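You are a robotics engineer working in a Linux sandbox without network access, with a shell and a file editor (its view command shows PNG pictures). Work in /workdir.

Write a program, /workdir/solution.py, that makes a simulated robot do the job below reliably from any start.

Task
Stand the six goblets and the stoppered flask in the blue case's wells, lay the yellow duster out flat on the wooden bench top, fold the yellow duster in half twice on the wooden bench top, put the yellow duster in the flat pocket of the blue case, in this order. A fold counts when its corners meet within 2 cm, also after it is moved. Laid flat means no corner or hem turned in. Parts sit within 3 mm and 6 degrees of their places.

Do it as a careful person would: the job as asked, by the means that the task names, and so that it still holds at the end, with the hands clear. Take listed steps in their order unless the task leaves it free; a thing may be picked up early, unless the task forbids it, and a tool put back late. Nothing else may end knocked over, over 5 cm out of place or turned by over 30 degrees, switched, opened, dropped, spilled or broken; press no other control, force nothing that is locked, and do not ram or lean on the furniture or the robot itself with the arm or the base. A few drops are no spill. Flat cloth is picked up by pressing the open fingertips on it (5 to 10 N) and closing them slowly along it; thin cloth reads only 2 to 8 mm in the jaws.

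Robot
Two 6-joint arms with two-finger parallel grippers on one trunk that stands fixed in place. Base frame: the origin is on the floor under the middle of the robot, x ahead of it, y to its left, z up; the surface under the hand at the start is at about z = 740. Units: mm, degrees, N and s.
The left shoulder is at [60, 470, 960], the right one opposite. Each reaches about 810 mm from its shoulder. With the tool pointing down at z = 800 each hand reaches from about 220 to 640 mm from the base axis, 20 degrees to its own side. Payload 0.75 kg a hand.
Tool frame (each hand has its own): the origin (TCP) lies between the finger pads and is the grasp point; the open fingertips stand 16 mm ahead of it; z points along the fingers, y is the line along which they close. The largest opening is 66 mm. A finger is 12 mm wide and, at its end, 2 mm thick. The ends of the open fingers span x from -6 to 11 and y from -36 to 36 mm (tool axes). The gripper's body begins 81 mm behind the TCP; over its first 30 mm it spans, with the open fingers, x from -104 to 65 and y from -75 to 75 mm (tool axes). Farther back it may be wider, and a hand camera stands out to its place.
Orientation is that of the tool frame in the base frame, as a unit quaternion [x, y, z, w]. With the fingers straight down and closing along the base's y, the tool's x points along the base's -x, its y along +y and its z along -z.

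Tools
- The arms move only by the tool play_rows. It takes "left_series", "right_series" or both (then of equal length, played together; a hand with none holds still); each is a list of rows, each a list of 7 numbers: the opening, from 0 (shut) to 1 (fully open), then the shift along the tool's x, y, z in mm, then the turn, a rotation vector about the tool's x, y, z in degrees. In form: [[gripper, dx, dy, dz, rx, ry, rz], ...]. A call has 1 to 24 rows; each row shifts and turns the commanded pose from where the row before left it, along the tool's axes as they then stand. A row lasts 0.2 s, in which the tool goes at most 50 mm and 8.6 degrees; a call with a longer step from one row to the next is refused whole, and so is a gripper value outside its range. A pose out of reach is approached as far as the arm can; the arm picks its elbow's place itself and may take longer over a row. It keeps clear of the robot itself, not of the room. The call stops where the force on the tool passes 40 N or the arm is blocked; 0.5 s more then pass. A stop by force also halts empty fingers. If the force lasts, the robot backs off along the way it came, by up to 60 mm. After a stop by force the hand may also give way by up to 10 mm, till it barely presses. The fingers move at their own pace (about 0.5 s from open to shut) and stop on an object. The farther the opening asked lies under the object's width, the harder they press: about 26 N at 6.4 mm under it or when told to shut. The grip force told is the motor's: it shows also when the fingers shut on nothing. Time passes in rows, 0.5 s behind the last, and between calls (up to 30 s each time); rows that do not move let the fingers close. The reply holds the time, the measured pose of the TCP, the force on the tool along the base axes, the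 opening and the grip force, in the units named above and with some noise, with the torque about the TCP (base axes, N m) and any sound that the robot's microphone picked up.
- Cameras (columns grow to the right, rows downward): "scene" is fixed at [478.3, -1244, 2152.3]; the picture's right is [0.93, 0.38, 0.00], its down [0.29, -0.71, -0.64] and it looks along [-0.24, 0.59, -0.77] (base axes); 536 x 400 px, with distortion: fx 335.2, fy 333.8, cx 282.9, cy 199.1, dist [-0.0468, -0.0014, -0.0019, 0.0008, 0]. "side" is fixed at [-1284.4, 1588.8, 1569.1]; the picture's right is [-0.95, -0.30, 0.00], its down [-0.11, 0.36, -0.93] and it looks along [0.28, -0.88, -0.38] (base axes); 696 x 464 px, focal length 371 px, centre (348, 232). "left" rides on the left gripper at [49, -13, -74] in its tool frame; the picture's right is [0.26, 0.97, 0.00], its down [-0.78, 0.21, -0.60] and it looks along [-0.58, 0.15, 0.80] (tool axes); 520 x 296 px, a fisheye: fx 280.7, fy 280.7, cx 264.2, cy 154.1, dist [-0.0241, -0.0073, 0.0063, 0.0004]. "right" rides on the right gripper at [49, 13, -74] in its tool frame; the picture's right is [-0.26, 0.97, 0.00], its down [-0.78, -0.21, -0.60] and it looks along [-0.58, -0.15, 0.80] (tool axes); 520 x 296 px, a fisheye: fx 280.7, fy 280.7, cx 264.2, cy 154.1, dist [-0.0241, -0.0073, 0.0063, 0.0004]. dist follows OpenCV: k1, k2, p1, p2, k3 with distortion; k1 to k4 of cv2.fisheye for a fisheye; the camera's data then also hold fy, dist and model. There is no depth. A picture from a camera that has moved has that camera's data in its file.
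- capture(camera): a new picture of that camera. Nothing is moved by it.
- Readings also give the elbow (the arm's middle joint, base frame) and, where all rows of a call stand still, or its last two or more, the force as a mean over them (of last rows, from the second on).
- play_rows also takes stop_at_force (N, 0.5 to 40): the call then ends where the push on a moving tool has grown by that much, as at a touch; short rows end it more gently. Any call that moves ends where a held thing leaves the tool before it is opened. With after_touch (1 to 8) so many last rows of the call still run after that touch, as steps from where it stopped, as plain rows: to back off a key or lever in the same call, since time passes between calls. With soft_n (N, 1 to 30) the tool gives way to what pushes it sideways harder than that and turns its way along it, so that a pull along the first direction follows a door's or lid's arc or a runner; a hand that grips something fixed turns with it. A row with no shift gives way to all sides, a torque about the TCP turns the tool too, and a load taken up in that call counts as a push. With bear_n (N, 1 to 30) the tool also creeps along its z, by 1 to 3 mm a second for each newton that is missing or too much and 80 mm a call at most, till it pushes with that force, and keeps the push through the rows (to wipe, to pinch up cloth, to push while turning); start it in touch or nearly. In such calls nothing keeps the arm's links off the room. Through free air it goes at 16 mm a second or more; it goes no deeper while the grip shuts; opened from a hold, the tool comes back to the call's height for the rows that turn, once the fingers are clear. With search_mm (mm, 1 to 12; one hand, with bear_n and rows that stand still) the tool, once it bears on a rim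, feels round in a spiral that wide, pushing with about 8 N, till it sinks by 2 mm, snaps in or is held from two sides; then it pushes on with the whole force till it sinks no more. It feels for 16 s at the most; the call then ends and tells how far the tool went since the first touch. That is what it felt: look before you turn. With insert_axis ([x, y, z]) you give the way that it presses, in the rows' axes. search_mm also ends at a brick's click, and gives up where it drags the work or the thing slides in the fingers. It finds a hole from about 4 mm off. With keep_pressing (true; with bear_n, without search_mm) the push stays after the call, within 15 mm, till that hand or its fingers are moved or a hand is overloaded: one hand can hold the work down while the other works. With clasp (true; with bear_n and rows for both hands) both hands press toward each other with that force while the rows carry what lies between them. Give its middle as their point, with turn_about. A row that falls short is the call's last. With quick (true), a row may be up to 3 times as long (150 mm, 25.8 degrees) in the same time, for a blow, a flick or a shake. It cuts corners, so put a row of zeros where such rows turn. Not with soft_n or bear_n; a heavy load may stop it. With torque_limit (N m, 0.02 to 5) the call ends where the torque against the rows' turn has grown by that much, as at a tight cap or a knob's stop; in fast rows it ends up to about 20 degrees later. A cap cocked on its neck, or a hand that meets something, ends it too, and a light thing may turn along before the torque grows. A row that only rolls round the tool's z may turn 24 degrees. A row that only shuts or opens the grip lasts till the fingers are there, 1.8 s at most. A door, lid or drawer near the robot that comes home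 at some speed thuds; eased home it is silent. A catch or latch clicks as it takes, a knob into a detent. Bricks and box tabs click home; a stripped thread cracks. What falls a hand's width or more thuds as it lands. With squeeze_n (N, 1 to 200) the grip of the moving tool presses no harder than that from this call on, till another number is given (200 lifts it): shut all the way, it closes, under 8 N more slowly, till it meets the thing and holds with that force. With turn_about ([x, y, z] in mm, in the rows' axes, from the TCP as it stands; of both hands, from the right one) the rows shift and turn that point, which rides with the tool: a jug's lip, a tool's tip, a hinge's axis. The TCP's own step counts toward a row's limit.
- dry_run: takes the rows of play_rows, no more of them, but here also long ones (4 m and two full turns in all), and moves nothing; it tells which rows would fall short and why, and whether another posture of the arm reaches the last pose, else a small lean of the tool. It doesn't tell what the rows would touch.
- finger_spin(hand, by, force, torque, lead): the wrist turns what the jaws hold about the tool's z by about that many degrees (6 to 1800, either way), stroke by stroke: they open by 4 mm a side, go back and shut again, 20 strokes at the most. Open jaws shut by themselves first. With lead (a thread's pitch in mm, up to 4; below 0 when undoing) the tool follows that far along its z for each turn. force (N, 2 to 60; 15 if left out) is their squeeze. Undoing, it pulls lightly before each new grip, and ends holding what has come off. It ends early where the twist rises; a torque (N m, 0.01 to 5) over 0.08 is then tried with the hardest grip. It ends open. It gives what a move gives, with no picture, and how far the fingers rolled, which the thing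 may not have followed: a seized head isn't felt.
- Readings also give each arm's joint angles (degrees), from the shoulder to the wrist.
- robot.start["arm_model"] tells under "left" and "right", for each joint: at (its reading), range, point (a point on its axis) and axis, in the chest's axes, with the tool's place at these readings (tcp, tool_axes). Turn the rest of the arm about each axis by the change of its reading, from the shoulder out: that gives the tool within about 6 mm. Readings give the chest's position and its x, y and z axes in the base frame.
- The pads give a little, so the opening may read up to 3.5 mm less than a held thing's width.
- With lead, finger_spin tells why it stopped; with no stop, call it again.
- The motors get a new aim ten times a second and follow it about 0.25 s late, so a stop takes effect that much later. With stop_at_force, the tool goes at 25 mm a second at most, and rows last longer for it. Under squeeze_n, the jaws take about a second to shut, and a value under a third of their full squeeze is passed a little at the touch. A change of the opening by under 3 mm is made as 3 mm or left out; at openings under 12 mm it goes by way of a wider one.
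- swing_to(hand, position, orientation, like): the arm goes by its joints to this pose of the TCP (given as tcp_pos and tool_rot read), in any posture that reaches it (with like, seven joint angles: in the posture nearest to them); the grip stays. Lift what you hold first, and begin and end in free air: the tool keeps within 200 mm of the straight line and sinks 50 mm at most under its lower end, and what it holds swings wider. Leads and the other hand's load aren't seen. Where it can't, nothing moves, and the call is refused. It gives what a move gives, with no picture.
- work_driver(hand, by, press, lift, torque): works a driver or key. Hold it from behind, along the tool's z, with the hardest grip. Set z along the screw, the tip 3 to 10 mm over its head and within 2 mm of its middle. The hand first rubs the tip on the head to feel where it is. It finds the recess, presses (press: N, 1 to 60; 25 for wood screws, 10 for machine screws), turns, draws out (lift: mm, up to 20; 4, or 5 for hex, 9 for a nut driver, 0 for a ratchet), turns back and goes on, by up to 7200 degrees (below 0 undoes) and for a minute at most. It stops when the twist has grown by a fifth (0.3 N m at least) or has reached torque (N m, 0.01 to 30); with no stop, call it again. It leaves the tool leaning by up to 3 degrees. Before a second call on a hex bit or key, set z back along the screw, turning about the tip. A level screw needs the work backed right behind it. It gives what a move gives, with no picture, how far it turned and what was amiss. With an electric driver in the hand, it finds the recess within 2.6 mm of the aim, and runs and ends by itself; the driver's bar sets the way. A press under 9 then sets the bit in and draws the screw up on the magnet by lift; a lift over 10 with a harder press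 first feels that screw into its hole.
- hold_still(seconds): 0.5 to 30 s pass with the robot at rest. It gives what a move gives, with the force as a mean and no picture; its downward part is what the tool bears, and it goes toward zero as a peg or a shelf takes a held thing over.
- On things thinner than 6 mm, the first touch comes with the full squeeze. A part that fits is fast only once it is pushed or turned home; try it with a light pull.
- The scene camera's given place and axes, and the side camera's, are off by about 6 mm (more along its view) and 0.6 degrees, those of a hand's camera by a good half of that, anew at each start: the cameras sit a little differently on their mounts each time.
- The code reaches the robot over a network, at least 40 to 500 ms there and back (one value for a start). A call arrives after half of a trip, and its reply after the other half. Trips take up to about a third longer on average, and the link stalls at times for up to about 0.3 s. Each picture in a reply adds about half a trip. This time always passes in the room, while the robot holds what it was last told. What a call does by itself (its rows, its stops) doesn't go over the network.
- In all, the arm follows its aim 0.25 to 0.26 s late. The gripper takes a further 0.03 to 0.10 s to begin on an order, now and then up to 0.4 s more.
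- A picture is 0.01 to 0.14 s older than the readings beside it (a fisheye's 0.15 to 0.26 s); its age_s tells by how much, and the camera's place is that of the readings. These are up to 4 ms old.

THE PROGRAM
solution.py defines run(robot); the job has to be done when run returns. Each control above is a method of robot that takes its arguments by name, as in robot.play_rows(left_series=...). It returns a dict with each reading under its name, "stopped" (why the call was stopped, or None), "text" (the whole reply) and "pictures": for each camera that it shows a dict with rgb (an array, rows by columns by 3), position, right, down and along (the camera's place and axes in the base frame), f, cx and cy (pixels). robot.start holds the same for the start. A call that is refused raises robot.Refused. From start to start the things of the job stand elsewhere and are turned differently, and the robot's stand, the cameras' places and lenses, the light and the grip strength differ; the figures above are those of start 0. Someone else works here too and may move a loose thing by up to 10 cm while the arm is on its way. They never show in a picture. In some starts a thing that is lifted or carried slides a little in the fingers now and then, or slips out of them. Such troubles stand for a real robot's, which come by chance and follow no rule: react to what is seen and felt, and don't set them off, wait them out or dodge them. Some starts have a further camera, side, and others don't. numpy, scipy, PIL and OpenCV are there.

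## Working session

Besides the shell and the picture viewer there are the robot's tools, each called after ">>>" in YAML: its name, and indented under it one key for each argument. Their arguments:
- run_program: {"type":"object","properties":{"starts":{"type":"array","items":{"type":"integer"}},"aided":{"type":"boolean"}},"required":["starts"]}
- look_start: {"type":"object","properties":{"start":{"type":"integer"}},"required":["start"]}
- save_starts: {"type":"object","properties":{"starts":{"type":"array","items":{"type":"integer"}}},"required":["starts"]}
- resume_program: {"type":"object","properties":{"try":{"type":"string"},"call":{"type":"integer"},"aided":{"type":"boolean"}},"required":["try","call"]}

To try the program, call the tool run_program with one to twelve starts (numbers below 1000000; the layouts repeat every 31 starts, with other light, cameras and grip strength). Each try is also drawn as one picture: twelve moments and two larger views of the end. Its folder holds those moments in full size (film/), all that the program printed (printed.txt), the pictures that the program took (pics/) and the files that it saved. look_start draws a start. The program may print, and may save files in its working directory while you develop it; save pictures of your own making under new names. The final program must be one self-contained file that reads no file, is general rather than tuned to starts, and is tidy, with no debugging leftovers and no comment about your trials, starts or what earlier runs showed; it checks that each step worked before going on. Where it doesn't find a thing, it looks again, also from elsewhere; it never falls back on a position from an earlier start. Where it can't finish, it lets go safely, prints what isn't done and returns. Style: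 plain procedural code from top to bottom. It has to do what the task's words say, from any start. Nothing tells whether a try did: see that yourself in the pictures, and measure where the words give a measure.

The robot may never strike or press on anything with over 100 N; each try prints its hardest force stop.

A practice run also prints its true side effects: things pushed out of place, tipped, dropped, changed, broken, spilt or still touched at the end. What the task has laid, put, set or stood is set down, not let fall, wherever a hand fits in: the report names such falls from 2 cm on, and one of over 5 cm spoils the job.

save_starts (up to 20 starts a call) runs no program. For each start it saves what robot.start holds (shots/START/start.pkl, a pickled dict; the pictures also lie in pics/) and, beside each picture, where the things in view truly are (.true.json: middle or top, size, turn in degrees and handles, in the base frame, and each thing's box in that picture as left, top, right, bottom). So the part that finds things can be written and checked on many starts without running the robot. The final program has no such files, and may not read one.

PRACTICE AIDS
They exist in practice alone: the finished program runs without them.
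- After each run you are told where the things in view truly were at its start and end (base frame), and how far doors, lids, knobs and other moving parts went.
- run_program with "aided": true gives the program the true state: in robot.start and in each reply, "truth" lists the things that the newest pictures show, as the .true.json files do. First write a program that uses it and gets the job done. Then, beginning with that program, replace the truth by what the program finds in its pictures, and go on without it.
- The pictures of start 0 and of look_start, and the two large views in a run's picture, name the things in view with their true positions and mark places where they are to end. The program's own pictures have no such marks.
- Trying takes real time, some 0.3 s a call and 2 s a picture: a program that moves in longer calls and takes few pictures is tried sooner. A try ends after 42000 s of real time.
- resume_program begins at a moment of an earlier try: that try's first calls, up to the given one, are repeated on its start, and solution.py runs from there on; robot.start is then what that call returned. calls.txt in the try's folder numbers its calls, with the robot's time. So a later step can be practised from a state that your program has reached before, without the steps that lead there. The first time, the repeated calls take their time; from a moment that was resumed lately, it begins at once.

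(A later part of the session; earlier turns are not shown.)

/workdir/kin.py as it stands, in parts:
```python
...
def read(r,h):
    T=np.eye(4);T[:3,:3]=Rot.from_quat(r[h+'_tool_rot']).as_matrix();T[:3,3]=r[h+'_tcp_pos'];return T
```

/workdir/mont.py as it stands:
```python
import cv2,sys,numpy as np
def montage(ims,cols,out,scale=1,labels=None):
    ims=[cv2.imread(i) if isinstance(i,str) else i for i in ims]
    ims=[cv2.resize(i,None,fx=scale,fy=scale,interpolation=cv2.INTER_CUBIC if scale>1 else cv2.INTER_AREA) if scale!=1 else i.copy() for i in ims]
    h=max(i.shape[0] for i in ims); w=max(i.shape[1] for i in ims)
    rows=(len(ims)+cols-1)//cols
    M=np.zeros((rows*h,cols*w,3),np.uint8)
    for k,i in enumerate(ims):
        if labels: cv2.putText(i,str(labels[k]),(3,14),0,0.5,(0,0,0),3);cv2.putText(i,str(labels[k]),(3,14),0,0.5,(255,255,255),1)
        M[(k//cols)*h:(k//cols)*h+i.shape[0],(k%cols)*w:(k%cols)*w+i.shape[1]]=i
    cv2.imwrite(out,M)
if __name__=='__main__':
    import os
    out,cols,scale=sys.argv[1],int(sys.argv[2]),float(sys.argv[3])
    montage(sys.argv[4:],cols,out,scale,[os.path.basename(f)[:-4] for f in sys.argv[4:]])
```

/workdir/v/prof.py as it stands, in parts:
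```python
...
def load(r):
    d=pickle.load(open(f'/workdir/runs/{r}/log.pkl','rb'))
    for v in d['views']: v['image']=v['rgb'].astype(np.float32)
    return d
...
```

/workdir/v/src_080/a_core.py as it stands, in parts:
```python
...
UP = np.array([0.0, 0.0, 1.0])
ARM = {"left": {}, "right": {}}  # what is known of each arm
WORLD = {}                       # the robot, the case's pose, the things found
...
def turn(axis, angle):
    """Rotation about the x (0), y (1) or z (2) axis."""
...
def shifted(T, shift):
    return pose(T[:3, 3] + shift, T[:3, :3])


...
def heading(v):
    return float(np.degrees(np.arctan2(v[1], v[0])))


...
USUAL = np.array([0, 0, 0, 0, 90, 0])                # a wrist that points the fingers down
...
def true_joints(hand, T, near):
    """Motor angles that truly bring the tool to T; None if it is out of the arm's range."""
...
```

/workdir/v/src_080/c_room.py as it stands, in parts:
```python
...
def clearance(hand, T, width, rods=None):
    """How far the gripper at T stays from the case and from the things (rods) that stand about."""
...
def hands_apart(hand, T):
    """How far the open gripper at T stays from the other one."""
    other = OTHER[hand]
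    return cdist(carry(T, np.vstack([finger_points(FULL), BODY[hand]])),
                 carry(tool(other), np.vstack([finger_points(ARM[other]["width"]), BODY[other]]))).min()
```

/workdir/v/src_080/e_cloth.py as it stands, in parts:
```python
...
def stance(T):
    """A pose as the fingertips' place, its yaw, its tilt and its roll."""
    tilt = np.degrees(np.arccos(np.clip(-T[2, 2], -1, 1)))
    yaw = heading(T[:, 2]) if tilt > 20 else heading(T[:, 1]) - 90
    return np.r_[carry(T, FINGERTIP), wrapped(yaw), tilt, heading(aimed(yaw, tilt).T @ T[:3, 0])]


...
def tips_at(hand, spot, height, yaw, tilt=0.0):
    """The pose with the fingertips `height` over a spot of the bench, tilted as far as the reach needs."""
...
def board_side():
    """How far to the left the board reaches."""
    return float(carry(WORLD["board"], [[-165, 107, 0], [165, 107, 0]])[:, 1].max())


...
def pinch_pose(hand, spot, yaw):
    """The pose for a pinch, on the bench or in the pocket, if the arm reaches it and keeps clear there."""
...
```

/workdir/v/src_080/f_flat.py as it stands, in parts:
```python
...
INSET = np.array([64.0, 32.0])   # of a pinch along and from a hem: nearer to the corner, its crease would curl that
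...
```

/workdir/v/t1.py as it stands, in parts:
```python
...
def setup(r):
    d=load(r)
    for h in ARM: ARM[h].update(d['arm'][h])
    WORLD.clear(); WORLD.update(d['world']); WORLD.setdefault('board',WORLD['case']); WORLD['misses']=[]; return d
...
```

```bash
cd /workdir && cat d.sh; ./d.sh 080_start3 | cut -c1-170 | head -90
```

```text
#!/bin/bash
# d.sh RUN [extra grep -v pattern] : compact log
for r in /workdir/runs/$1*; do echo $r; grep -v "map view\| then \|case [0-9]\|  hem \|MARK\|lack \|stretch\|^\[[0-9 s]*\]  open${2:+\\|$2}" $r/log.txt | sed 's/\.0\b//g; s/, /,/g; s/ miss .*//; s/ {}//; s/np.float64//g; s/array//g; s/  */ /g; s/ down \[.*//; s/,74[12]\]/]/g' | cut -c1-165; done
/workdir/runs/080_start3
[5 7s] view 0 right fits 285 off [16.2 19.4 0.1 -4. -0.4 1.9]
[7 10s] view 1 right fits 284 off [-0.7 1.3 -0.1 -0.1 -0.1 -0. ]
[9 13s] view 2 right fits 263 off [-0.7 2.1 1.7 -0.2 -0.1 -0. ]
[11 17s] view 3 right fits 342 off [ 0.6 1.5 -1.8 0.2 0. 0.1]
[13 20s] view 4 right fits 304 off [ 1.9 -0.5 -0.4 0.1 0.3 -0.1]
[15 23s] view 5 right fits 265 off [ 0.1 0.2 0.1 -0. -0. -0.1]
[17 26s] view 6 right fits 277 off [ 0.3 0.8 0.4 -0. 0.1 -0. ]
[20 33s] view 7 left fits 316 off [-2.9 -1.4 -4.8 0.3 1.2 0.1]
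[22 36s] view 8 left fits 274 off [ 0.9 -0.7 0.2 -0. -0. 0. ]
[24 40s] view 9 left fits 288 off [ 1. -1.6 1. 0.3 -0.1 -0.1]
[26 43s] view 10 left fits 212 off [ 0.4 2.1 -0.1 -0.2 -0. -0.1]
[28 47s] view 11 left fits 322 off [ 0. 0.9 0.1 -0. -0. -0.1]
[33 55s] flat? 22119 sides [140. 166. 201. 162.] dents [ 7.2 19.4 22.2 71.2] hollow 52.8 doubt 0
[33 55s] SPREAD
[37 66s] pinch left [495. 316. 744.] yaw 21 tilt 0
[40 78s] width 3.6
[53 103s] lowest right [ 442. 59. 1254.] views 3 hang 118 angle 62 ('c2','err',([4.,3.,5.]),'others',([-5.,35.,45.,48.]))
[53 103s] clamp right [ 439. 54. 1282. 104. 140. 8.] cost -48.2 of -56.4 opening 66
[58 118s] clamped 1.7 span 114 corners in tool [[25,1,-6],[0,34,21]]
[76 154s] lowest left [ 415. -49. 1097.] views 4 hang 324 angle 59 ('c0','err',([ 1.,-0., 3.]),'others',([ -3., 95.,125.,311.]))
[76 154s] cone [46. 49. 49. 49. 49. 50.]
[76 154s] clamp left [ 386. 2. 1164. -95. 160. 6.] cost -29.9 of -30 opening 36
[81 170s] clamped 1.7 span 252 corners in tool [[26,2,46],[2,-35,71]]
[89 195s] draped open 0.27 top 818 corners [[465,461,759],[421,365],[391,109,800],[426,350]] sides [107,265,251,119,362,16]
[93 205s] glance view 23 n 1 area 17756 open 0.3
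[110 236s] lowest left [ 377. -5. 1086.] views 5 hang 333 angle 130 ('c0','err',([ 1.,-1., 2.]),'others',([ -2.,107.,136.,319.]))
[110 236s] cone [30. 31. 34. 38. 38. 38.]
[110 236s] clamp left [ 396. 38. 1165. -107. 150. 9.] cost -20.1 of -21.3 opening 52
[115 256s] clamped 1.7 span 253 corners in tool [[-34,11,50],[37,-36,61]]
[123 281s] draped open 0.51 top 815 corners [[464,434],[392,363,744],[393,110,803],[267,260]] sides [101,260,206,263,338,162]
[127 292s] glance view 29 n 1 area 34960 open 0.57
[144 323s] lowest left [ 374. 16. 1088.] views 4 hang 331 angle 106 ('c0','err',([2.,0.,2.]),'others',([ -2.,105.,131.,318.]))
[144 323s] clamp left [ 374. 30. 1112. -95. 140. 5.] cost -29.9 of -30.4 opening 66
[163 367s] lowest left [ 378. 14. 1082.] views 3 hang 340 angle 69 ('c0','err',([1.,1.,3.]),'others',([ -3.,102.,126.,333.]))
[163 367s] clamp left [ 395. 3. 1101. -104. 150. 26.] cost -32.1 of -34.6 opening 66
[168 387s] clamped 1.9 span 312 corners in tool [[-5,1,-17],[-50,-11,78]]
[186 425s] lowest right [ 374. 78. 1101.] views 5 hang 333 angle 97 ('c2','err',([3.,4.,2.]),'others',([ -2.,119.,125.,353.]))
[186 425s] clamp right [ 377. 80. 1128. 110. 150. 11.] cost -68 of -68 opening 66
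[191 439s] clamped 1.7 span 298 corners in tool [[20,-3,-15],[-23,8,97]]
[209 475s] lowest left [ 401. -53. 1101.] views 3 hang 320 angle 69 ('c0','err',([-1.,-3., 5.]),'others',([ -5., 95.,109.,310.]))
[209 475s] cone [51. 51. 51. 52. 53. 54.]
[209 475s] clamp left [ 392. 19. 1183. -79. 150. 10.] cost -29 of -29.3 opening 36
[214 491s] clamped 1.7 span 234 corners in tool [[-4,-52,23],[48,-23,65]]
[222 516s] draped open 0.26 top 819 corners [[456,433],[397,328],[392,106,816],[438,351,756]] sides [121,234,257,85,342,50]
[226 525s] glance view 50 n 1 area 17944 open 0.31
[243 557s] lowest left [ 383. -35. 1100.] views 4 hang 321 angle 21 ('c0','err',([-0., 5., 5.]),'others',([ -5., 94.,112.,314.]))
[243 557s] cone [33. 34. 35. 35. 35. 36.]
[243 557s] clamp left [ 383. 10. 1173. -110. 160. -26.] cost -29 of -29 opening 52
[248 573s] clamped 1.5 span 243 corners in tool [[25,-16,34],[50,17,67]]
[256 598s] draped open 0.25 top 822 corners [[486,456,757],[392,333],[394,108,820],[418,347]] sides [156,238,253,129,365,30]
[260 607s] glance view 56 n 1 area 16314 open 0.29
[277 639s] lowest left [ 391. -34. 1098.] views 3 hang 325 angle 86 ('c0','err',([ 1.,-2., 2.]),'others',([ -2., 98.,115.,319.]))
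[277 639s] cone [37. 39. 40. 40. 40. 41.]
[277 639s] clamp left [ 397. 4. 1185. -109. 160. -56.] cost -20.6 of -21.8 opening 36
[282 655s] clamped 1.7 span 229 corners in tool [[50,-4,25],[50,29,52]]
[289 676s] draped open 0.27 top 822 corners [[454,424,747],[401,330],[393,108,820],[423,346,743]] sides [108,236,253,84,330,28]
[293 686s] glance view 62 n 1 area 16254 open 0.28
[293 686s] MISHAP no two neighbouring corners were found
[294 686s] mishap open 0.28 top 821 corners [[455,421,748],[399,324],[393,108,819],[421,340,745]] sides [113,229,246,88,327,28]
[306 713s] flat? 14774 sides [ 88. 139. 126. 157.] dents [ 9.8 11.2 15. 27.7] hollow 22.7 doubt 0
[306 713s] SPREAD
[310 723s] pinch left [340. 156. 744.] yaw -18 tilt 0
[313 729s] width 1.3
[326 754s] lowest right [ 427. 113. 1050.] views 4 hang 322 angle 55 ('c0','err',([ 3.,-2., 5.]),'others',([ -5., 62.,142.,287.]))
[326 754s] clamp right [ 419. 101. 1074. 108. 130. -26.] cost -20.1 of -30.3 opening 66
[331 768s] clamped 1.7 span 295 corners in tool [[44,-0,8],[-34,-25,15]]
[349 804s] lowest left [ 378. 18. 1112.] views 3 hang 317 angle 74 ('c2','err',([10.,-1.,-1.]),'others',([ 1., 89.,139.,280.]))
[349 804s] cone [39. 39. 39. 39. 39. 40.]
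[349 804s] clamp left [ 420. 1. 1196. -123. 160. -45.] cost -23.7 of -23.7 opening 36
[368 851s] lowest left [ 380. 13. 1106.] views 3 hang 315 angle 101 ('c2','err',([4.,2.,0.]),'others',([ -0., 78.,158.,301.]))
[368 851s] cone [52. 53. 53. 54. 55. 56.]
[368 851s] clamp left [ 396. -39. 1185. -127. 150. -103.] cost -15.6 of -20.1 opening 52
[373 868s] clamped 1.9 span 234 corners in tool [[6,6,40],[49,14,-82]]
[381 890s] draped open 0.72 top 822 corners [[419,108,796],[220,161,739],[301,420],[507,322,773]] sides [214,271,230,232,337,331]
[385 900s] glance view 79 n 1 area 47302 open 0.78
[388 907s] pinch left [299. 272. 744.] yaw -21 tilt 0
[391 917s] width 1.7
[398 937s] hung open 0.14 top 1103 corners [[333,111,1063],[340,312,967],[322,389,954],[357,249,873]] sides [223,80,166,236,299,115]
[409 967s] flat? 47971 sides [262. 208. 270. 295.] dents [ 6.9 12.4 13.1 133.8] hollow 88.3 doubt 0
[412 978s] drag [372. 279.] [164. -9.] 0
[416 986s] ironed open 0.76 top 768 corners [[380,100],[448,311],[425,432],[576,255,768]] sides [222,123,235,251,336,143]
[416 986s] flat? 59118 sides [281. 277. 276. 264.] dents [ 4.2 24.5 26.1 116.8] hollow 84.2 doubt 0
[419 997s] drag [522. 285.] [99. 7.] 0
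[423 1005s] ironed open 0.77 top 768 corners [[475,102],[537,314],[512,433],[667,261,768]] sides [221,122,234,250,334,144]
[423 1005s] flat? 58838 sides [281. 276. 272. 265.] dents [ 4.1 20.5 25.2 116. ] hollow 84.5 doubt 0
[426 1017s] drag [483. 283.] [-198. 4.] 0
[434 1037s] ironed open 0.77 top 768 corners [[314,100],[347,318],[350,459],[482,279,768]] sides [220,141,225,246,360,144]
[434 1037s] flat? 59762 sides [273. 266. 275. 285.] dents [ 5.9 16. 13.4 118. ] hollow 82.8 doubt 0
[437 1048s] drag [431. 296.] [164. 17.] 0
```

```bash
cd /workdir && cat maps.py up.py; for s in 0 2 3 4 7 9 10 13 14 19 22 24; do grep -h -A4 "draped" runs/080_start$s/log.txt | grep "draped\|glance\|apex\|pinch left" | sed 's/\.0\b//g; s/, /,/g; s/sides.*//; s/ yaw.*//; s/ n 1 area.*//; s/top.*corners//; s/^\[[0-9 s]*\] //' | tr '\n' ' ' | sed "s/draped/\n$s/g"; done | cut -c1-175
```

```text
import pickle,numpy as np,cv2,sys
from mont import montage
# maps.py RUN[,RUN] cols scale [ids] : only the maps -> v/a.png
ims=[];lab=[]
for r in sys.argv[1].split(','):
    L=pickle.load(open('/workdir/runs/%s/log.pkl'%r,'rb')); S=L.get('shown') or {}
    ids=sorted(S) if len(sys.argv)<5 else [sorted(S)[int(i)] for i in sys.argv[4].split(',')]
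    for i in ids: ims.append(S[i][:,:,::-1].copy()); lab.append('%s %d'%(r[9:],i))
montage(ims,int(sys.argv[2]),'/workdir/v/a.png',float(sys.argv[3]),lab)
import pickle,numpy as np,cv2,sys
from mont import montage
# up.py RUN cols scale [ids] : views turned upright (+ maps) -> v/a.png
L=pickle.load(open('/workdir/runs/%s/log.pkl'%sys.argv[1],'rb')); V=L['views']; S=L.get('shown') or {}
if len(sys.argv)>4: V=[V[int(i)] for i in sys.argv[4].split(',')]
ims=[];lab=[]
for v in V:
    ims.append(v['rgb'][::-1,::-1,::-1].copy()); lab.append(str(v['id'])+v['hand'][0]+' c%d'%v['call'])
    if v['id'] in S: ims.append(cv2.resize(S[v['id']][:,:,::-1],(296,296),interpolation=cv2.INTER_AREA)); lab.append('map')
montage(ims,int(sys.argv[2]),'/workdir/v/a.png',float(sys.argv[3]),lab)

0 open 0.56  [[393,13,802],[388,235,741],[474,378,767],[260,213,741]]  glance view 22 apex [256. 213.] -51 slack 1.5 pinch left [321. 183. 744.] 
0 open 0.53  [[263,227,741],[491,337,741],[393,264,741],[402,27,806]]  glance view 55 apex [262. 228.] -54 slack 1.4 pinch left [326. 195. 744.] 
2 open 0.63  [[378,121,785],[251,158,741],[331,418,741],[451,322,778]]  glance view 28 apex [249. 233.] -21 slack 11.7 
2 open 0.3  [[379,122,786],[370,300,744],[524,376,786],[305,259,741]]  glance view 34 apex [293. 261.] -36 slack 6.6 
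2 open 0.45  [[395,110,826],[390,334,742],[464,463,774],[286,287,741]]  glance view 50 apex [274. 288.] -51 slack 1.5 pinch left [340. 258. 744.] 
2 open 0.5  [[398,113,827],[274,252,741],[454,369,741],[425,321,741]]  glance view 56 apex [263. 252.] -39 slack 1.3 
2 open 0.49  [[398,113,827],[270,252,741],[476,392,741],[403,319,741]]  glance view 62 apex [260. 247.] -36 slack 1.1 
2 open 0.22  [[464,382,741],[465,309,741],[415,81,831],[517,298,741]]  glance view 84 apex [364. 139.] -21 slack 27.2 
2 open 0.21  [[465,426,753],[451,328,748],[408,82,828],[438,322,741]]  glance view 95 apex [372. 206.] -27 slack 37.3 
2 open 0.32  [[469,406,755],[352,171,744],[396,62,841],[441,269,744]]  glance view 121 apex [335. 168.] -33 slack 3.7 
2 open 0.32  [[530,387,789],[384,325,744],[384,81,807],[338,216,741]]  glance view 152 apex [311. 160.] -24 slack 16.1 
2 open 0.37  [[424,98,868],[390,292,742],[458,429,775],[310,237,741]]  glance view 165 apex [302. 233.] -45 slack 1.3 
2 open 0.39  [[422,95,863],[380,293,741],[489,429,751],[306,234,741]]  glance view 176 apex [291. 230.] -45 slack 1.4 
2 open 0.42  [[468,110,876],[393,250,743],[462,414,760],[298,203,743]]  glance view 197 apex [301. 211.] -39 slack 0.9 
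2 open 0.37  [[468,110,864],[334,189,741],[483,411,746],[409,305,740]]  glance view 203 apex [322. 186.] -36 slack 1.1 
2 open 0.4  [[468,106,861],[397,246,744],[458,403,779],[376,218,741]]  glance view 214 apex [291. 216.] -45 slack 8.4 
3 open 0.27  [[465,461,759],[421,365,741],[391,109,800],[426,350,742]]  glance view 23 apex [359. 269.] -30 slack 37.2 
3 open 0.51  [[464,434,741],[392,363,744],[393,110,803],[267,260,741]]  glance view 29 apex [260. 261.] -39 slack 1.3 
3 open 0.26  [[456,433,741],[397,328,741],[392,106,816],[438,351,756]]  glance view 50 apex [398. 449.] -93 slack 19.2 
3 open 0.25  [[486,456,757],[392,333,742],[394,108,820],[418,347,742]]  glance view 56 apex [352. 278.] -36 slack 15.3 
3 open 0.27  [[454,424,747],[401,330,741],[393,108,820],[423,346,743]]  glance view 62 apex [360. 258.] -30 slack 31.4 
3 open 0.72  [[419,108,796],[220,161,739],[301,420,742],[507,322,773]]  glance view 79 apex [227. 265.] -21 slack 3.5 pinch left [299. 272. 744.] 
3 open 0.52  [[487,427,741],[376,308,741],[397,102,839],[289,276,768]]  glance view 121 apex [261. 275.] -48 slack 3.4 
3 open 0.22  [[493,438,762],[426,346,742],[409,96,823],[394,311,761]]  glance view 162 apex [351. 297.] -54 slack 11 
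3 open 0.41  [[523,390,783],[282,289,741],[401,95,824],[368,321,759]]  glance view 168 apex [276. 291.] -60 slack 1.2 
3 open 0.24  [[387,433,757],[420,345,754],[409,98,823],[417,320,752]]  glance view 174 apex [395. 445.] -87 slack 17.9 
4 open 0.45  [[466,430,746],[423,300,743],[395,69,819],[294,230,742]]  glance view 22 apex [283. 231.] -48 slack 1.2 
4 open 0.28  [[473,402,741],[439,309,772],[397,71,822],[398,293,741]]  glance view 33 apex [380. 362.] -84 slack 27.9 
4 open 0.48  [[503,315,741],[382,299,746],[394,59,819],[259,255,742]]  glance view 49 apex [256. 257.] -57 slack 0.9 pinch left [318. 221. 744.] 
7 open 0.33  [[519,353,744],[371,285,743],[394,70,820],[293,209,745]]  glance view 22 apex [287. 212.] -45 slack 1 
7 open 0.45  [[479,381,741],[279,240,741],[394,71,819],[373,290,743]]  glance view 28 apex [271. 238.] -42 slack 1.8 pinch left [340. 218. 744.] 
7 open 0.51  [[266,251,746],[448,437,745],[364,308,743],[397,74,821]]  glance view 99 apex [255. 252.] -51 slack 1.7 pinch left [320. 223. 744.] 
9 open 0.48  [[261,301,741],[403,142,795],[415,366,741],[457,392,741]]  glance view 59 apex [265. 310.] -42 slack 1.2 pinch left [334. 291. 744.] 
10 open 0.44  [[350,292,753],[398,64,823],[288,206,744],[464,407,767]]  glance view 22 apex [283. 203.] -39 slack 3.6 
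10 open 0.46  [[397,292,744],[399,65,821],[286,188,744],[448,409,749]]  glance view 28 apex [284. 190.] -39 slack 0.7 
10 open 0.52  [[266,234,746],[393,61,824],[396,274,742],[478,327,743]]  glance view 44 apex [260. 236.] -48 slack 1.2 pinch left [326. 210. 744.] 
13 open 0.67  [[225,36,747],[396,18,816],[488,230,812],[323,294,741]]  glance view 27 apex [250. 124.] -21 slack 0.5 pinch left [321. 131. 744.] 
13 open 0.48  [[398,18,806],[400,258,742],[475,387,781],[282,233,741]]  glance view 42 apex [272. 237.] -60 slack 1.2 pinch left [332. 197. 744.] 
14 open 0.42  [[357,309,751],[389,62,794],[294,199,743],[459,313,741]]  glance view 22 apex [275. 192.] -39 slack 1.8 
14 open 0.44  [[372,314,746],[390,62,793],[284,219,743],[472,326,741]]  glance view 28 apex [269. 213.] -45 slack 1.4 
14 open 0.46  [[373,288,748],[395,53,800],[264,263,742],[506,297,752]]  glance view 44 apex [255. 262.] -60 slack 1 pinch left [314. 222. 744.] 
14 open 0.39  [[492,425,748],[372,314,741],[397,54,791],[304,236,741]]  glance view 84 apex [281. 231.] -48 slack 3.1 pinch left [348. 205. 744.] 
14 open 0.4  [[472,425,768],[369,314,741],[388,60,795],[307,235,741]]  glance view 90 apex [283. 228.] -45 slack 3.5 pinch left [351. 205. 744.] 
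14 open 0.5  [[498,395,741],[284,241,741],[398,64,819],[452,285,749]]  glance view 106 apex [267. 242.] -51 slack 1.9 pinch left [332. 213. 744.] 
14 open 0.34  [[520,256,785],[318,213,741],[397,65,819],[369,299,741]]  glance view 112 apex [284. 218.] -45 slack 6.4 
14 open 0.35  [[537,304,743],[299,198,741],[398,64,822],[410,290,744]]  glance view 118 apex [274. 215.] -54 slack 1.6 
14 open 0.56  [[388,50,814],[264,249,741],[474,418,758],[384,259,743]]  glance view 140 apex [250. 246.] -54 slack 1.6 pinch left [313. 213. 744.] 
19 open 0.52  [[397,14,819],[386,233,741],[437,386,755],[272,170,741]]  glance view 22 apex [266. 168.] -39 slack 1.4 
19 open 0.56  [[398,18,821],[394,243,741],[412,383,741],[258,155,741]]  glance view 28 apex [251. 154.] -36 slack 1 
19 open 0.42  [[399,21,824],[476,263,759],[523,301,793],[280,220,741]]  glance view 44 apex [276. 220.] -63 slack 1.5 pinch left [334. 178. 744.] 
22 open 0.46  [[402,11,824],[269,199,741],[479,231,741],[401,246,741]]  glance view 42 apex [263. 199.] -51 slack 0.9 pinch left [328. 170. 744.] 
24 open 0.42  [[511,361,764],[284,291,741],[397,120,833],[377,338,743]]  glance view 23 apex [272. 288.] -51 slack 1.7 pinch left [337. 258. 744.] 
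24 open 0.56  [[448,433,741],[260,252,741],[397,120,832],[402,338,743]]  glance view 29 apex [251. 253.] -39 slack 1 
24 open 0.27  [[450,434,777],[389,274,742],[407,104,804],[406,339,743]]  glance view 45 apex [331. 323.] -69 slack 9.7 
24 open 0.28  [[487,461,756],[390,288,742],[405,105,804],[405,351,743]]  glance view 51 apex [336. 325.] -69 slack 8.1 pinch left [389. 277. 744.] 
24 open 0.4  [[446,426,769],[419,281,741],[398,104,835],[303,282,743]]  glance view 133 apex [289. 283.] -57 slack 2.1 
24 open 0.57  [[421,458,741],[435,293,741],[391,110,836],[262,248,743]]  glance view 144 apex [248. 248.] -42 slack 0.6 
24 open 0.44  [[454,448,779],[417,268,741],[395,96,823],[294,255,747]]  glance view 160 apex [282. 257.] -45 slack 1.9 
24 open 0.46  [[441,449,771],[424,272,741],[396,96,821],[289,253,747]]  glance view 171 apex [277. 251.] -42 slack 1.8 
24 open 0.44  [[482,461,752],[428,273,741],[396,98,821],[300,268,747]]  glance view 177 apex [286. 268.] -48 slack 1.5 
24 open 0.48  [[404,103,809],[391,352,747],[482,389,741],[265,271,741]]  glance view 192 apex [256. 274.] -45 slack 1.1 pinch left [324. 252. 744.] 
```

```bash
cd /workdir && cat > v/ids.py <<'EOF'
import pickle,sys,cv2
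sys.path.insert(0,'/workdir')
from mont import montage
# ids.py RUN cols scale S:id,id S:id ... : maps by view id -> v/a.png
ims=[];lab=[]
for a in sys.argv[4:]:
    s,ids=a.split(':'); S=pickle.load(open('/workdir/runs/%s_start%s/log.pkl'%(sys.argv[1],s),'rb'))['shown']
    for i in ids.split(','): ims.append(S[int(i)][:,:,::-1].copy()); lab.append('%s:%s'%(s,i))
montage(ims,int(sys.argv[2]),'/workdir/v/a.png',float(sys.argv[3]),lab)
EOF
python3 v/ids.py 080 6 0.6 3:23,29,50,56,62,162 2:84,95,165,197 4:22,33 24:45,29 14:112,22 19:22 7:22
```

```text
(no output)
```

View /workdir/v/a.png

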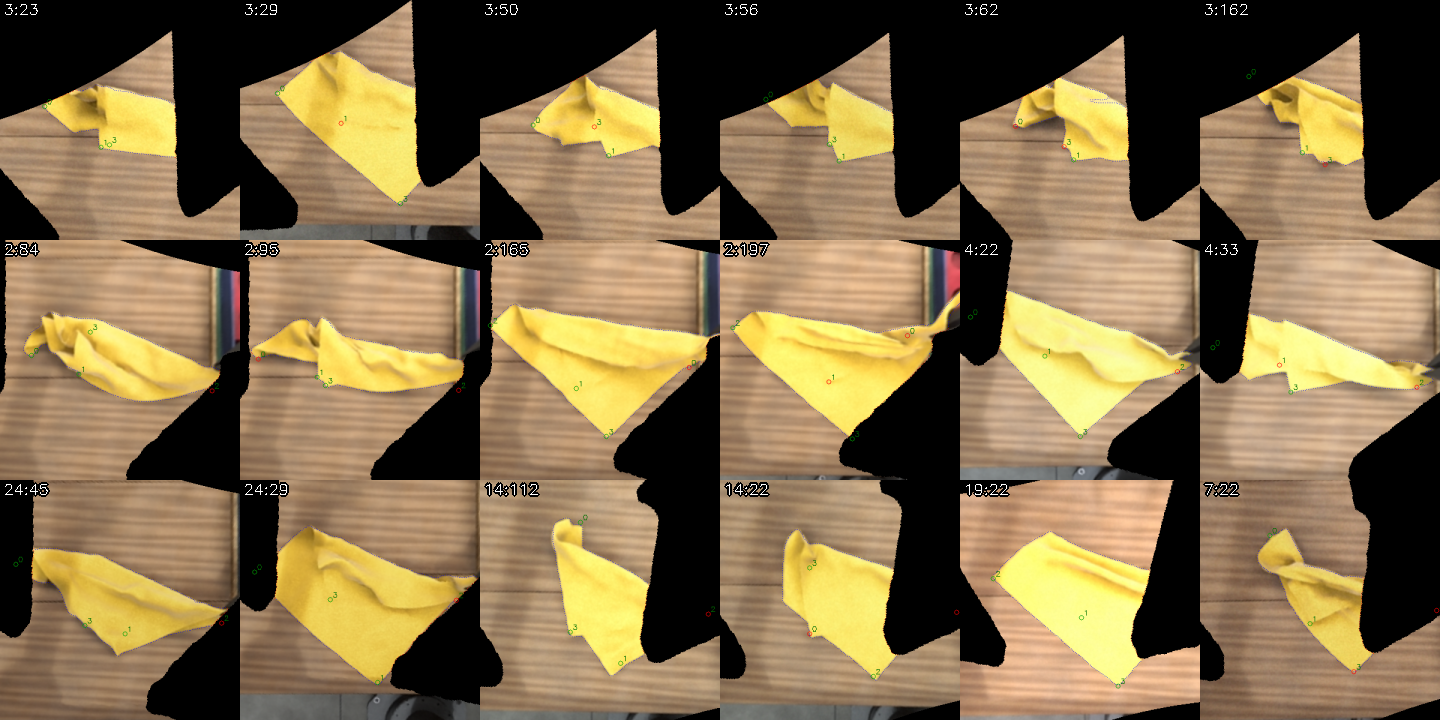

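```bash
cd /workdir && cat src/c_room.py v/t1.py | head -120
```

```text
# ---------------------------------------------------------------- keeping clear

FINGERTIP = np.array([4.0, 0.0, TIP])
PLATE = (-250, -610, 770), (178, 610, 845)       # what the arms stand on, with the room that they keep from it


def box_shell(low, high, step=9.0):
    axes = [np.linspace(a, b, int(np.ceil((b - a) / step)) + 1) for a, b in zip(low, high)]
    grid = np.stack(np.meshgrid(*axes, indexing="ij"), -1).reshape(-1, 3)
    return grid[np.any((grid == low) | (grid == high), axis=1)]


def gripper_body(hand):
    """Points on the rail, the camera, the bracket opposite it and the wrist, in the tool frame."""
    camera_y = -13 * SIDE[hand]
    return np.vstack([box_shell((-36, -76, -100), (26, 76, -76), 12),
                      box_shell((20, camera_y - 13, -98), (65, camera_y + 13, -73)),
                      box_shell((-110, -24, -140), (-36, 24, -92), 13),
                      box_shell((-38, -22, -225), (20, 22, -100), 22)])


BODY = {hand: gripper_body(hand) for hand in SIDE}


def finger_points(width):
    """Points on both fingers at an opening, in the tool frame."""
    points = []
    for back in (0, 4, 8, 13, 19, 26, 34, 43, 53, 64, 76, 90):
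        for x in np.linspace(max(-0.44 * back, -31), min(8 + 0.25 * back, 27), 3 if back < 15 else 5):
            for y in (0.06 * back, min(2 + 0.38 * back, 27)):
                points += [(x, s * (width / 2 + y), TIP - back) for s in (-1, 1)]
    return np.array(points)


def box_distance(points, low, high):
    out = np.maximum(np.subtract(low, points), np.subtract(points, high))
    return np.linalg.norm(np.maximum(out, 0), axis=-1) + np.minimum(out.max(-1), 0)


def rod_distance(points, a, b, radius):
    """Distance from a cylinder with the axis from a to b."""
    axis, offset = unit(np.subtract(b, a)), points - np.asarray(a)
    along = offset @ axis
    out = np.stack([np.linalg.norm(offset - along[:, None] * axis, axis=1) - radius,
                    np.maximum(-along, along - length(np.subtract(b, a)))], 1)
    return np.linalg.norm(np.maximum(out, 0), axis=1) + np.minimum(out.max(1), 0)


def case_distance(points):
    """Distance from the case's walls and insert, from the board and from the room behind it where the leaflet leans."""
    p, b = (carry(inverse(WORLD[frame]), points) for frame in ("case", "board"))
    boxes = [((-155, -100, 700), (155, 100, POCKET)), ((30, -100, 700), (155, 100, INSERT)),
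             ((-155, -100, 700), (-151, 100, RIM)), ((151, -100, 700), (155, 100, RIM)),
             ((-155, -100, 700), (155, -96, RIM)), ((-155, 96, 700), (155, 100, RIM))]
    board = box_distance(b, (-165, -293, 700), (165, 107, BOARD))
    leaflet = np.maximum(200 + 0.45 * (b[:, 2] - BENCH) - b[:, 0], np.abs(b[:, 1] + 93) - 225)
    return np.min([box_distance(p, low, high) for low, high in boxes] + [board, leaflet], axis=0)


def clearance(hand, T, width, rods=None):
    """How far the gripper at T stays from the case and from the things (rods) that stand about."""
    body = carry(T, BODY[hand])
    points = np.vstack([carry(T, finger_points(width)), body])
    low = points[points[:, 2] < 960]
    room = body[:, 2].min() - BENCH
    if len(low):
        room = min([room, case_distance(low).min(), box_distance(low, *PLATE).min()]
                   + [rod_distance(low, *rod).min() for rod in (WORLD.get("rods", []) if rods is None else rods)])
    return float(room)


def hands_apart(hand, T):
    """How far the open gripper at T stays from the other one."""
    other = OTHER[hand]
    return cdist(carry(T, np.vstack([finger_points(FULL), BODY[hand]])),
                 carry(tool(other), np.vstack([finger_points(ARM[other]["width"]), BODY[other]]))).min()
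from prof import *
import solution as S, glob
def setup(r):
    d=load(r)
    for h in ARM: ARM[h].update(d['arm'][h])
    WORLD.clear(); WORLD.update(d['world']); WORLD.setdefault('board',WORLD['case']); WORLD['misses']=[]; return d
def draw(v,things,s=1):
    im=cv2.resize(v['rgb'][:,:,::-1],None,fx=s,fy=s,interpolation=cv2.INTER_CUBIC).copy()
    for t in things:
        _,at,n,g=edges_in_view(v,t['kind'],t['T'])
        for p,k in zip(at,g): cv2.circle(im,tuple(np.rint((p+.5)*s-.5).astype(int)),0 if s<2 else 1,(255,0,0) if k else (255,255,0),-1)
    return im
KIND={'small goblet':'goblet','engraved flask':'flask','flask stopper':'stopper'}
if __name__=="__main__":
  for r in sorted(glob.glob('/workdir/runs/031*')):
    r=r.split('/')[-1]; d=setup(r); V=[v for v in d['views'] if v.get('tag')=='survey']
    DEV['lines'].clear(); t0=time.time()
    th=find_standing(V); dt=time.time()-t0
    out=[]
    for t in d['extra']:
        if t.get('late') and not t['tilt'] and 'stop' not in t['name']:
            c=[x for x in th if x['kind']==KIND[t['name']] and length((x['T'][:3,3]-t['centre'])[:2])<10]
            out.append("%s %.2f"%((c[0]['T'][:2,3]-t['centre'][:2]).round(1),c[0]['share']) if c else 'MISS')
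    print(r,len(th),'%.1fs'%dt,out); print('    rejected',sorted([float(l.split()[-1]) for l in DEV['lines'] if float(l.split()[-1])<=.36])[::-1][:6])
```

```bash
cd /workdir/v && cat > r80.py <<'EOF'
from t1 import *
import re
for s in (0,2,3,4,7,9,10,13,14,19,22,24):
    d=setup('080_start%d'%s); lines=open('/workdir/runs/080_start%d/log.txt'%s).read().splitlines()
    print('start',s,'side',round(board_side()),end=' ')
    y=board_side()+56
    print('R zone', [[x for x in range(420,270,-5) if pinch_pose("right",(x,y+dy),yaw) is not None][:1] for yaw,dy in ((86,0),(86,-12),(86,12),(80,0),(74,10),(68,20))])
    for i,l in enumerate(lines):
        m=re.search(r'apex \[ *(\S+)\. +(\S+)\.\] (\S+) slack (\S+)',l)
        if not m or float(m[4])>4 or any('pinch left' in x for x in lines[i+1:i+3]): continue
        v=d['views'][int(re.search(r'view (\d+)',lines[i-1])[1])]
        ARM['right']['q']=true_joints('right',v['tools']['right'],USUAL); ARM['right']['width']=2; WORLD['case']=v['case']
        tip=np.array([float(m[1]),float(m[2])]); a=int(m[3]); spot=tip+turn(2,a)[:2,:2]@INSET
        out=[]
        for tilt in (0,12,24,34):
            T=tips_at('left',spot,4,a,tilt)
            out.append(None if T is None else (round(hands_apart('left',T)),round(clearance('left',shifted(T,-4*UP),36))))
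        print('   ',a,spot.round(),stance(v['tools']['right']).round(),out)
EOF
python3 r80.py
```

```text
start 0 side 1 R zone [[420], [420], [420], [420], [420], [420]]
start 2 side 89 R zone [[360], [340], [355], [350], [320], [325]]
    -39 [333. 237.] [401. 137. 801.  79.  34.  -0.] [(16, 87), (25, 72), None, None]
    -36 [331. 235.] [400. 136. 802.  79.  34.  -1.] [(20, 85), (27, 70), None, None]
    -33 [406. 160.] [432. 119. 830.  74.  35.  -4.] [(2, 24), (3, 40), None, None]
    -45 [370. 210.] [429. 121. 824.  75.  35.  -3.] [(3, 69), (14, 74), None, None]
    -45 [359. 207.] [427. 120. 819.  75.  35.  -3.] [(2, 66), (11, 74), None, None]
    -39 [371. 196.] [428. 122. 832.  75.  36.  -4.] [(2, 58), (4, 71), None, None]
    -36 [393. 174.] [427. 122. 824.  75.  35.  -3.] [(4, 39), (3, 53), None, None]
start 3 side 88 R zone [[365], [345], [360], [355], [330], [315]]
    -39 [330. 246.] [400. 131. 795.  80.  34.   0.] [(30, 87), (28, 69), None, None]
    -48 [328. 249.] [405. 137. 821.  79.  36.  -1.] [(12, 78), (36, 63), None, None]
    -60 [336. 252.] [405. 135. 817.  79.  35.  -1.] [(12, 81), (38, 69), None, None]
start 4 side 47 R zone [[415], [405], [405], [420], [410], [385]]
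    -48 [350. 205.] [399.  93. 799.  85.  34.  -0.] [(18, 89), (28, 74), None, None]
start 7 side 51 R zone [[400], [395], [400], [405], [395], [380]]
    -45 [355. 189.] [400.  95. 802.  85.  34.   0.] [(4, 84), (23, 74), None, None]
start 9 side 125 R zone [[], [275], [], [280], [290], []]
start 10 side 44 R zone [[400], [400], [405], [405], [415], [390]]
    -39 [353. 188.] [401.  89. 800.  85.  34.   0.] [(16, 84), (26, 74), None, None]
    -39 [354. 175.] [403.  90. 797.  85.  34.   0.] [(6, 74), (17, 74), None, None]
start 13 side -10 R zone [[420], [420], [420], [420], [420], [420]]
start 14 side 38 R zone [[415], [415], [420], [420], [420], [405]]
    -39 [345. 177.] [401.  82. 801.  85.  34.  -0.] [(11, 80), (23, 74), None, None]
    -45 [337. 190.] [403.  82. 799.  85.  34.  -0.] [(16, 89), (27, 73), None, None]
    -54 [338. 182.] [401.  85. 801.  85.  34.  -0.] [(4, 81), (18, 71), None, None]
start 19 side 0 R zone [[420], [420], [420], [420], [420], [420]]
    -39 [336. 153.] [401.  45. 798.  85.  34.   0.] [(23, 89), (28, 74), None, None]
    -36 [322. 142.] [401.  46. 798.  85.  34.  -0.] [(16, 79), (24, 61), None, None]
start 22 side -16 R zone [[420], [420], [420], [420], [420], [420]]
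start 24 side 89 R zone [[360], [345], [355], [340], [325], [330]]
    -39 [321. 238.] [401. 133. 799.  80.  34.   0.] [(19, 78), (29, 60), None, None]
    -57 [351. 247.] [401. 133. 799.  79.  34.  -0.] [(11, 87), (25, 74), (51, 53), None]
    -42 [317. 229.] [399. 134. 798.  80.  34.   0.] [(8, 72), (22, 54), None, None]
    -45 [350. 234.] [401. 134. 799.  80.  34.   0.] [(13, 86), (22, 74), None, None]
    -42 [346. 232.] [401. 132. 797.  80.  34.   0.] [(16, 83), (21, 74), None, None]
    -48 [353. 242.] [400. 133. 796.  80.  34.   0.] [(18, 89), (24, 74), None, None]
```

```bash
cd /workdir/v && head -14 ../runs/080_start9/log.txt | cut -c1-150; cat > e80.py <<'EOF'
from t1 import *
for r in sorted(glob.glob('/workdir/runs/080*'))+sorted(glob.glob('/workdir/runs/079*')):
    d=setup(r.split('/')[-1]); B=WORLD['board']
    print(r[-11:],'case off',(B[:2,3]-WORLD['true_case'][:2]).round(),round(heading(B[:3,0]),1),'R',ARM['right']['errors'][:16].round(1),'L',ARM['left']['errors'][:6].round(1))
EOF
python3 e80.py; sed -n '/^def calibrate/,/^def park/p' ../src/b_see.py; grep -n "^def " ../src/b_see.py
```

```text
[5 6s] view 0 right fits 285 off [ 55.3 -35.3   4.6   4.1   4.6   4.8]
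[7 9s] view 1 right fits 288 off [-4.2  5.  -0.9  1.1 -0.9  0.1]
[9 12s] view 2 right fits 251 off [-5.5 -2.4 -2.6  0.7 -0.6  0. ]
[11 16s] view 3 right fits 330 off [17.5  6.3  3.1  2.3  1.5 -0.8]
[13 18s] view 4 right fits 301 off [-2.5  3.8  0.3  0.4 -0.4 -0. ]
[15 21s] view 5 right fits 252 off [-3.   3.5 -0.  -0.2 -0.6 -0. ]
[17 24s] view 6 right fits 307 off [ 0.4  0.6  0.5 -0.3 -0.2  0.1]
[20 30s] view 7 left fits 310 off [-14.5   2.5  -0.5   0.7  -1.6   3.1]
[22 33s] view 8 left fits 263 off [ 3.4  4.8 -1.1  0.1 -0.1  0.1]
[24 35s] view 9 left fits 257 off [2.6 0.9 1.  0.5 0.4 0. ]
[26 39s] view 10 left fits 275 off [-5.8  1.7 -2.7  0.8 -1.   0.2]
[28 42s] view 11 left fits 212 off [-0.9  3.  -2.6 -0.3 -0.2  0. ]
[30 46s] view 12 left fits 322 off [ 1.1  0.7 -0.2 -0.2  0.2  0. ]
[31 47s] MARK cal call 31
/080_start0 case off [-7.  8.] 1.0 R [ 2.1 -0.9  0.4  0.1  0.3  0.   0.2  0.1 -0.   2.8  0.7 -0.8 -0.  -0.  -0.  -0. ] L [-8.7  4.9  0.1 -0.   0.3 -0. ]
080_start10 case off [-8.  3.] 0.4 R [ 1.2 -0.6  0.1 -0.  -0.1  0.   0.1  0.3  0.2  0.8  1.4 -3.5 -0.   0.  -0.1  0. ] L [-6.   5.1 -1.8  0.3 -0.1 -0.1]
080_start13 case off [2. 0.] -0.0 R [ 0.4 -0.5  0.3 -0.  -0.1  0.   0.   0.2  0.1 -0.3 -0.5 -2.5 -0.   0.  -0.   0.2] L [ 3.  -1.7 -1.5 -0.2  0.5  0.1]
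080_start14 case off [ 5. -5.] -1.0 R [-2.8  2.3  0.5 -0.2 -0.2 -0.  -0.3  0.5 -0.2 -1.6 -0.7 -3.5  0.  -0.  -0.1  0.1] L [14.1 -2.5  2.3 -0.2  0.4 -0. ]
080_start19 case off [-5.  8.] 0.9 R [ 2.  -1.1  1.1  0.2 -0.   0.   0.2  0.3  0.   2.5  0.3 -1.3 -0.   0.  -0.1 -0. ] L [-5.5  5.4 -1.4 -0.2  0.2  0.2]
/080_start2 case off [ 6. -2.] -0.1 R [-0.6  0.5  1.7 -0.1  0.3 -0.  -0.1  0.   0.  -1.2 -1.   1.3 -0.   0.   0.2  0.1] L [ 5.2 -1.6 -0.4 -0.2  0.2  0.1]
080_start22 case off [ 4. -9.] -0.9 R [-1.   0.6 -0.7 -0.1  0.1 -0.  -0.1  0.  -0.2 -2.8  0.5  0.2 -0.  -0.   0.1  0.1] L [ 9.4 -2.6 -1.6 -0.1  0.3 -0.1]
080_start24 case off [13. -1.] -0.1 R [-1.3  0.2  0.4 -0.1 -0.2 -0.  -0.1  0.7 -0.2 -0.9 -3.5  2.  -0.  -0.  -0.2  0. ] L [ 1.9  2.   3.4 -0.2  0.2  0.1]
/080_start3 case off [-3. -4.] -0.6 R [ 0.2  0.8  0.2  0.   0.2 -0.  -0.   0.3 -0.4 -2.2  3.4 -1.5 -0.  -0.   0.1 -0. ] L [-0.3 -0.9 -0.9  0.2 -0.   0. ]
/080_start4 case off [10.  5.] 0.7 R [ 0.7 -1.7 -1.   0.2  0.2  0.   0.1  0.2 -0.5  1.6 -3.  -2.5 -0.  -0.  -0.  -0. ] L [ 5.  -0.6 -1.4  0.2 -0.2  0.1]
/080_start7 case off [-10.   8.] 1.0 R [ 1.5 -0.7  0.1  0.2  0.1  0.   0.1 -0.1  0.1  2.5  0.8 -0.6 -0.   0.  -0.   0.2] L [-17.9   1.    0.4   0.2  -0.2  -0.1]
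/080_start9 case off [-9. 20.] 5.3 R [ 20.1 -13.8   1.    0.3  -0.3   0.3   1.9   0.4  -0.    6.4  -1.5  -0.2  -0.    0.   -0.2   0.2] L [-40.7  -5.3   0.1   0.2   0.2   0.5]
079_start10 case off [-8.  3.] 0.4 R [ 1.5 -0.7 -0.1 -0.  -0.1  0.   0.1  0.2  0.2  0.8  1.4 -3.5 -0.   0.  -0.1  0. ] L [-6.6  5.  -1.6  0.3 -0.1 -0.1]
079_start13 case off [3. 0.] -0.0 R [ 0.3 -0.5  0.7 -0.  -0.1  0.   0.   0.3  0.1 -0.3 -0.5 -2.5 -0.   0.  -0.   0.1] L [ 4.1 -2.4 -1.4 -0.3  0.4  0.1]
079_start14 case off [ 5. -5.] -1.0 R [-2.8  2.3  0.5 -0.2 -0.2 -0.1 -0.3  0.5 -0.2 -1.6 -0.7 -3.5  0.  -0.  -0.1  0.1] L [14.2 -2.3  2.4 -0.2  0.3 -0. ]
079_start19 case off [-4.  8.] 0.9 R [ 1.9 -1.   0.1  0.2  0.   0.   0.2  0.3 -0.1  2.5  0.5 -1.3 -0.  -0.  -0.1  0.1] L [-6.2  5.  -1.9 -0.2  0.2  0.2]
/079_start2 case off [ 6. -2.] -0.1 R [-0.2  0.2  1.9  0.   0.2 -0.  -0.   0.1  0.1 -1.2 -1.   1.4 -0.   0.   0.1  0.1] L [ 6.5 -0.7 -0.3 -0.1  0.1  0.1]
079_start24 case off [13. -1.] -0.1 R [-0.8 -0.1  0.2 -0.1 -0.3 -0.  -0.   0.7 -0.2 -0.9 -3.5  2.  -0.  -0.  -0.2  0.1] L [ 2.5  2.1  3.  -0.2  0.2  0.1]
/079_start4 case off [10.  5.] 0.7 R [ 0.7 -1.7 -1.1  0.2  0.3  0.   0.1  0.2 -0.5  1.6 -3.  -2.5 -0.  -0.  -0.  -0. ] L [ 4.8 -0.1 -1.1  0.2 -0.2  0.1]
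/079_start9 case off [-9. 20.] 5.3 R [ 19.8 -13.6   1.3   0.3  -0.3   0.3   1.8   0.4  -0.1   6.4  -1.5  -0.3   0.    0.   -0.2   0.2] L [-41.   -5.5   0.2   0.1   0.2   0.5]
def calibrate(hand):
    """Find the case and look at it from several sides, to learn how this arm's readings are off."""
    for y in (0, 150, -150, 300, -300):
        spot = [450, y, RIM] if "case" not in WORLD else carry(WORLD["case"], [0, y / 3, RIM])
        T = viewing_pose(hand, spot, bearing(hand, spot) * 0.6, 10, 340)
        if not reachable(hand, T):
            continue
        go(hand, T, grip=FULL, rest=1)
        view = snap(hand)
        view["board"] = True
        seen = match_case(view)
        if seen is None:
            continue
        known = "case" in WORLD
        WORLD.setdefault("case", seen)
        if fix_view(view, WORLD["case"] @ inverse(seen) @ view["T"])["fixed"]:
            break
        if not known:
            del WORLD["case"]
    else:
        raise Trouble("the blue case was not found")
    middle, views = carry(WORLD["case"], [20, -20, RIM]), [view]
    for swing, tilt, distance in ((-30, 10, 300), (-55, -5, 260), (-10, 30, 260), (25, 25, 330),
                                  (60, 5, 280), (15, -8, 230), (-5, 5, 360)):
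        for more in (0, 8, 16, 24, 32):
            T = viewing_pose(hand, middle, bearing(hand, middle) - SIDE[hand] * swing, tilt + more, distance)
            if T[2, 3] > 915 and reachable(hand, T):
                go(hand, T, rest=1)
                views.append(snap(hand))
                views[-1]["board"] = True
                fix_view(views[-1])
                break
    if len(ARM[hand]["sightings"]) < 4:
        raise Trouble("the %s camera does not make out the case" % hand)
    ARM[hand].update(fingers=finger_mask(views), lens={key: view[key] for key in ("f", "fy", "cx", "cy", "dist")})
    if not ARM[OTHER[hand]]["sightings"]:
        recentre(hand)
        WORLD["board"] = WORLD["case"]
5:def told_camera(picture):
10:def project(view, points, T=None):
21:def rays(view, pixels):
33:def sample(image, pixels, outside=0.0):
42:def level_grid(x0, x1, y0, y1, z, step):
47:def chroma(colour):
52:def disk(radius):
56:def grown(mask, radius):
60:def finger_mask(views):
73:def snap(hand):
96:def case_edges(eye, board):
132:def edge_normals(view, T, points, tangents, normals):
140:def profiles(image, at, n, offsets):
147:def best_steps(slope, merit, offsets):
157:def inside(view, pixels, margin=3):
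162:def find_case_edges(view, T, reach):
185:def pixel_slopes(view, T, points, n):
191:def track_case(view, guess, doubt):
213:def match_case(view):
238:def fix_view(view, guess=None):
254:def follow_case(view, spread):
270:def refind_case(view):
279:def viewing_pose(hand, target, yaw, tilt, distance):
286:def park(hand):
290:def recentre(hand):
302:def calibrate(hand):
```

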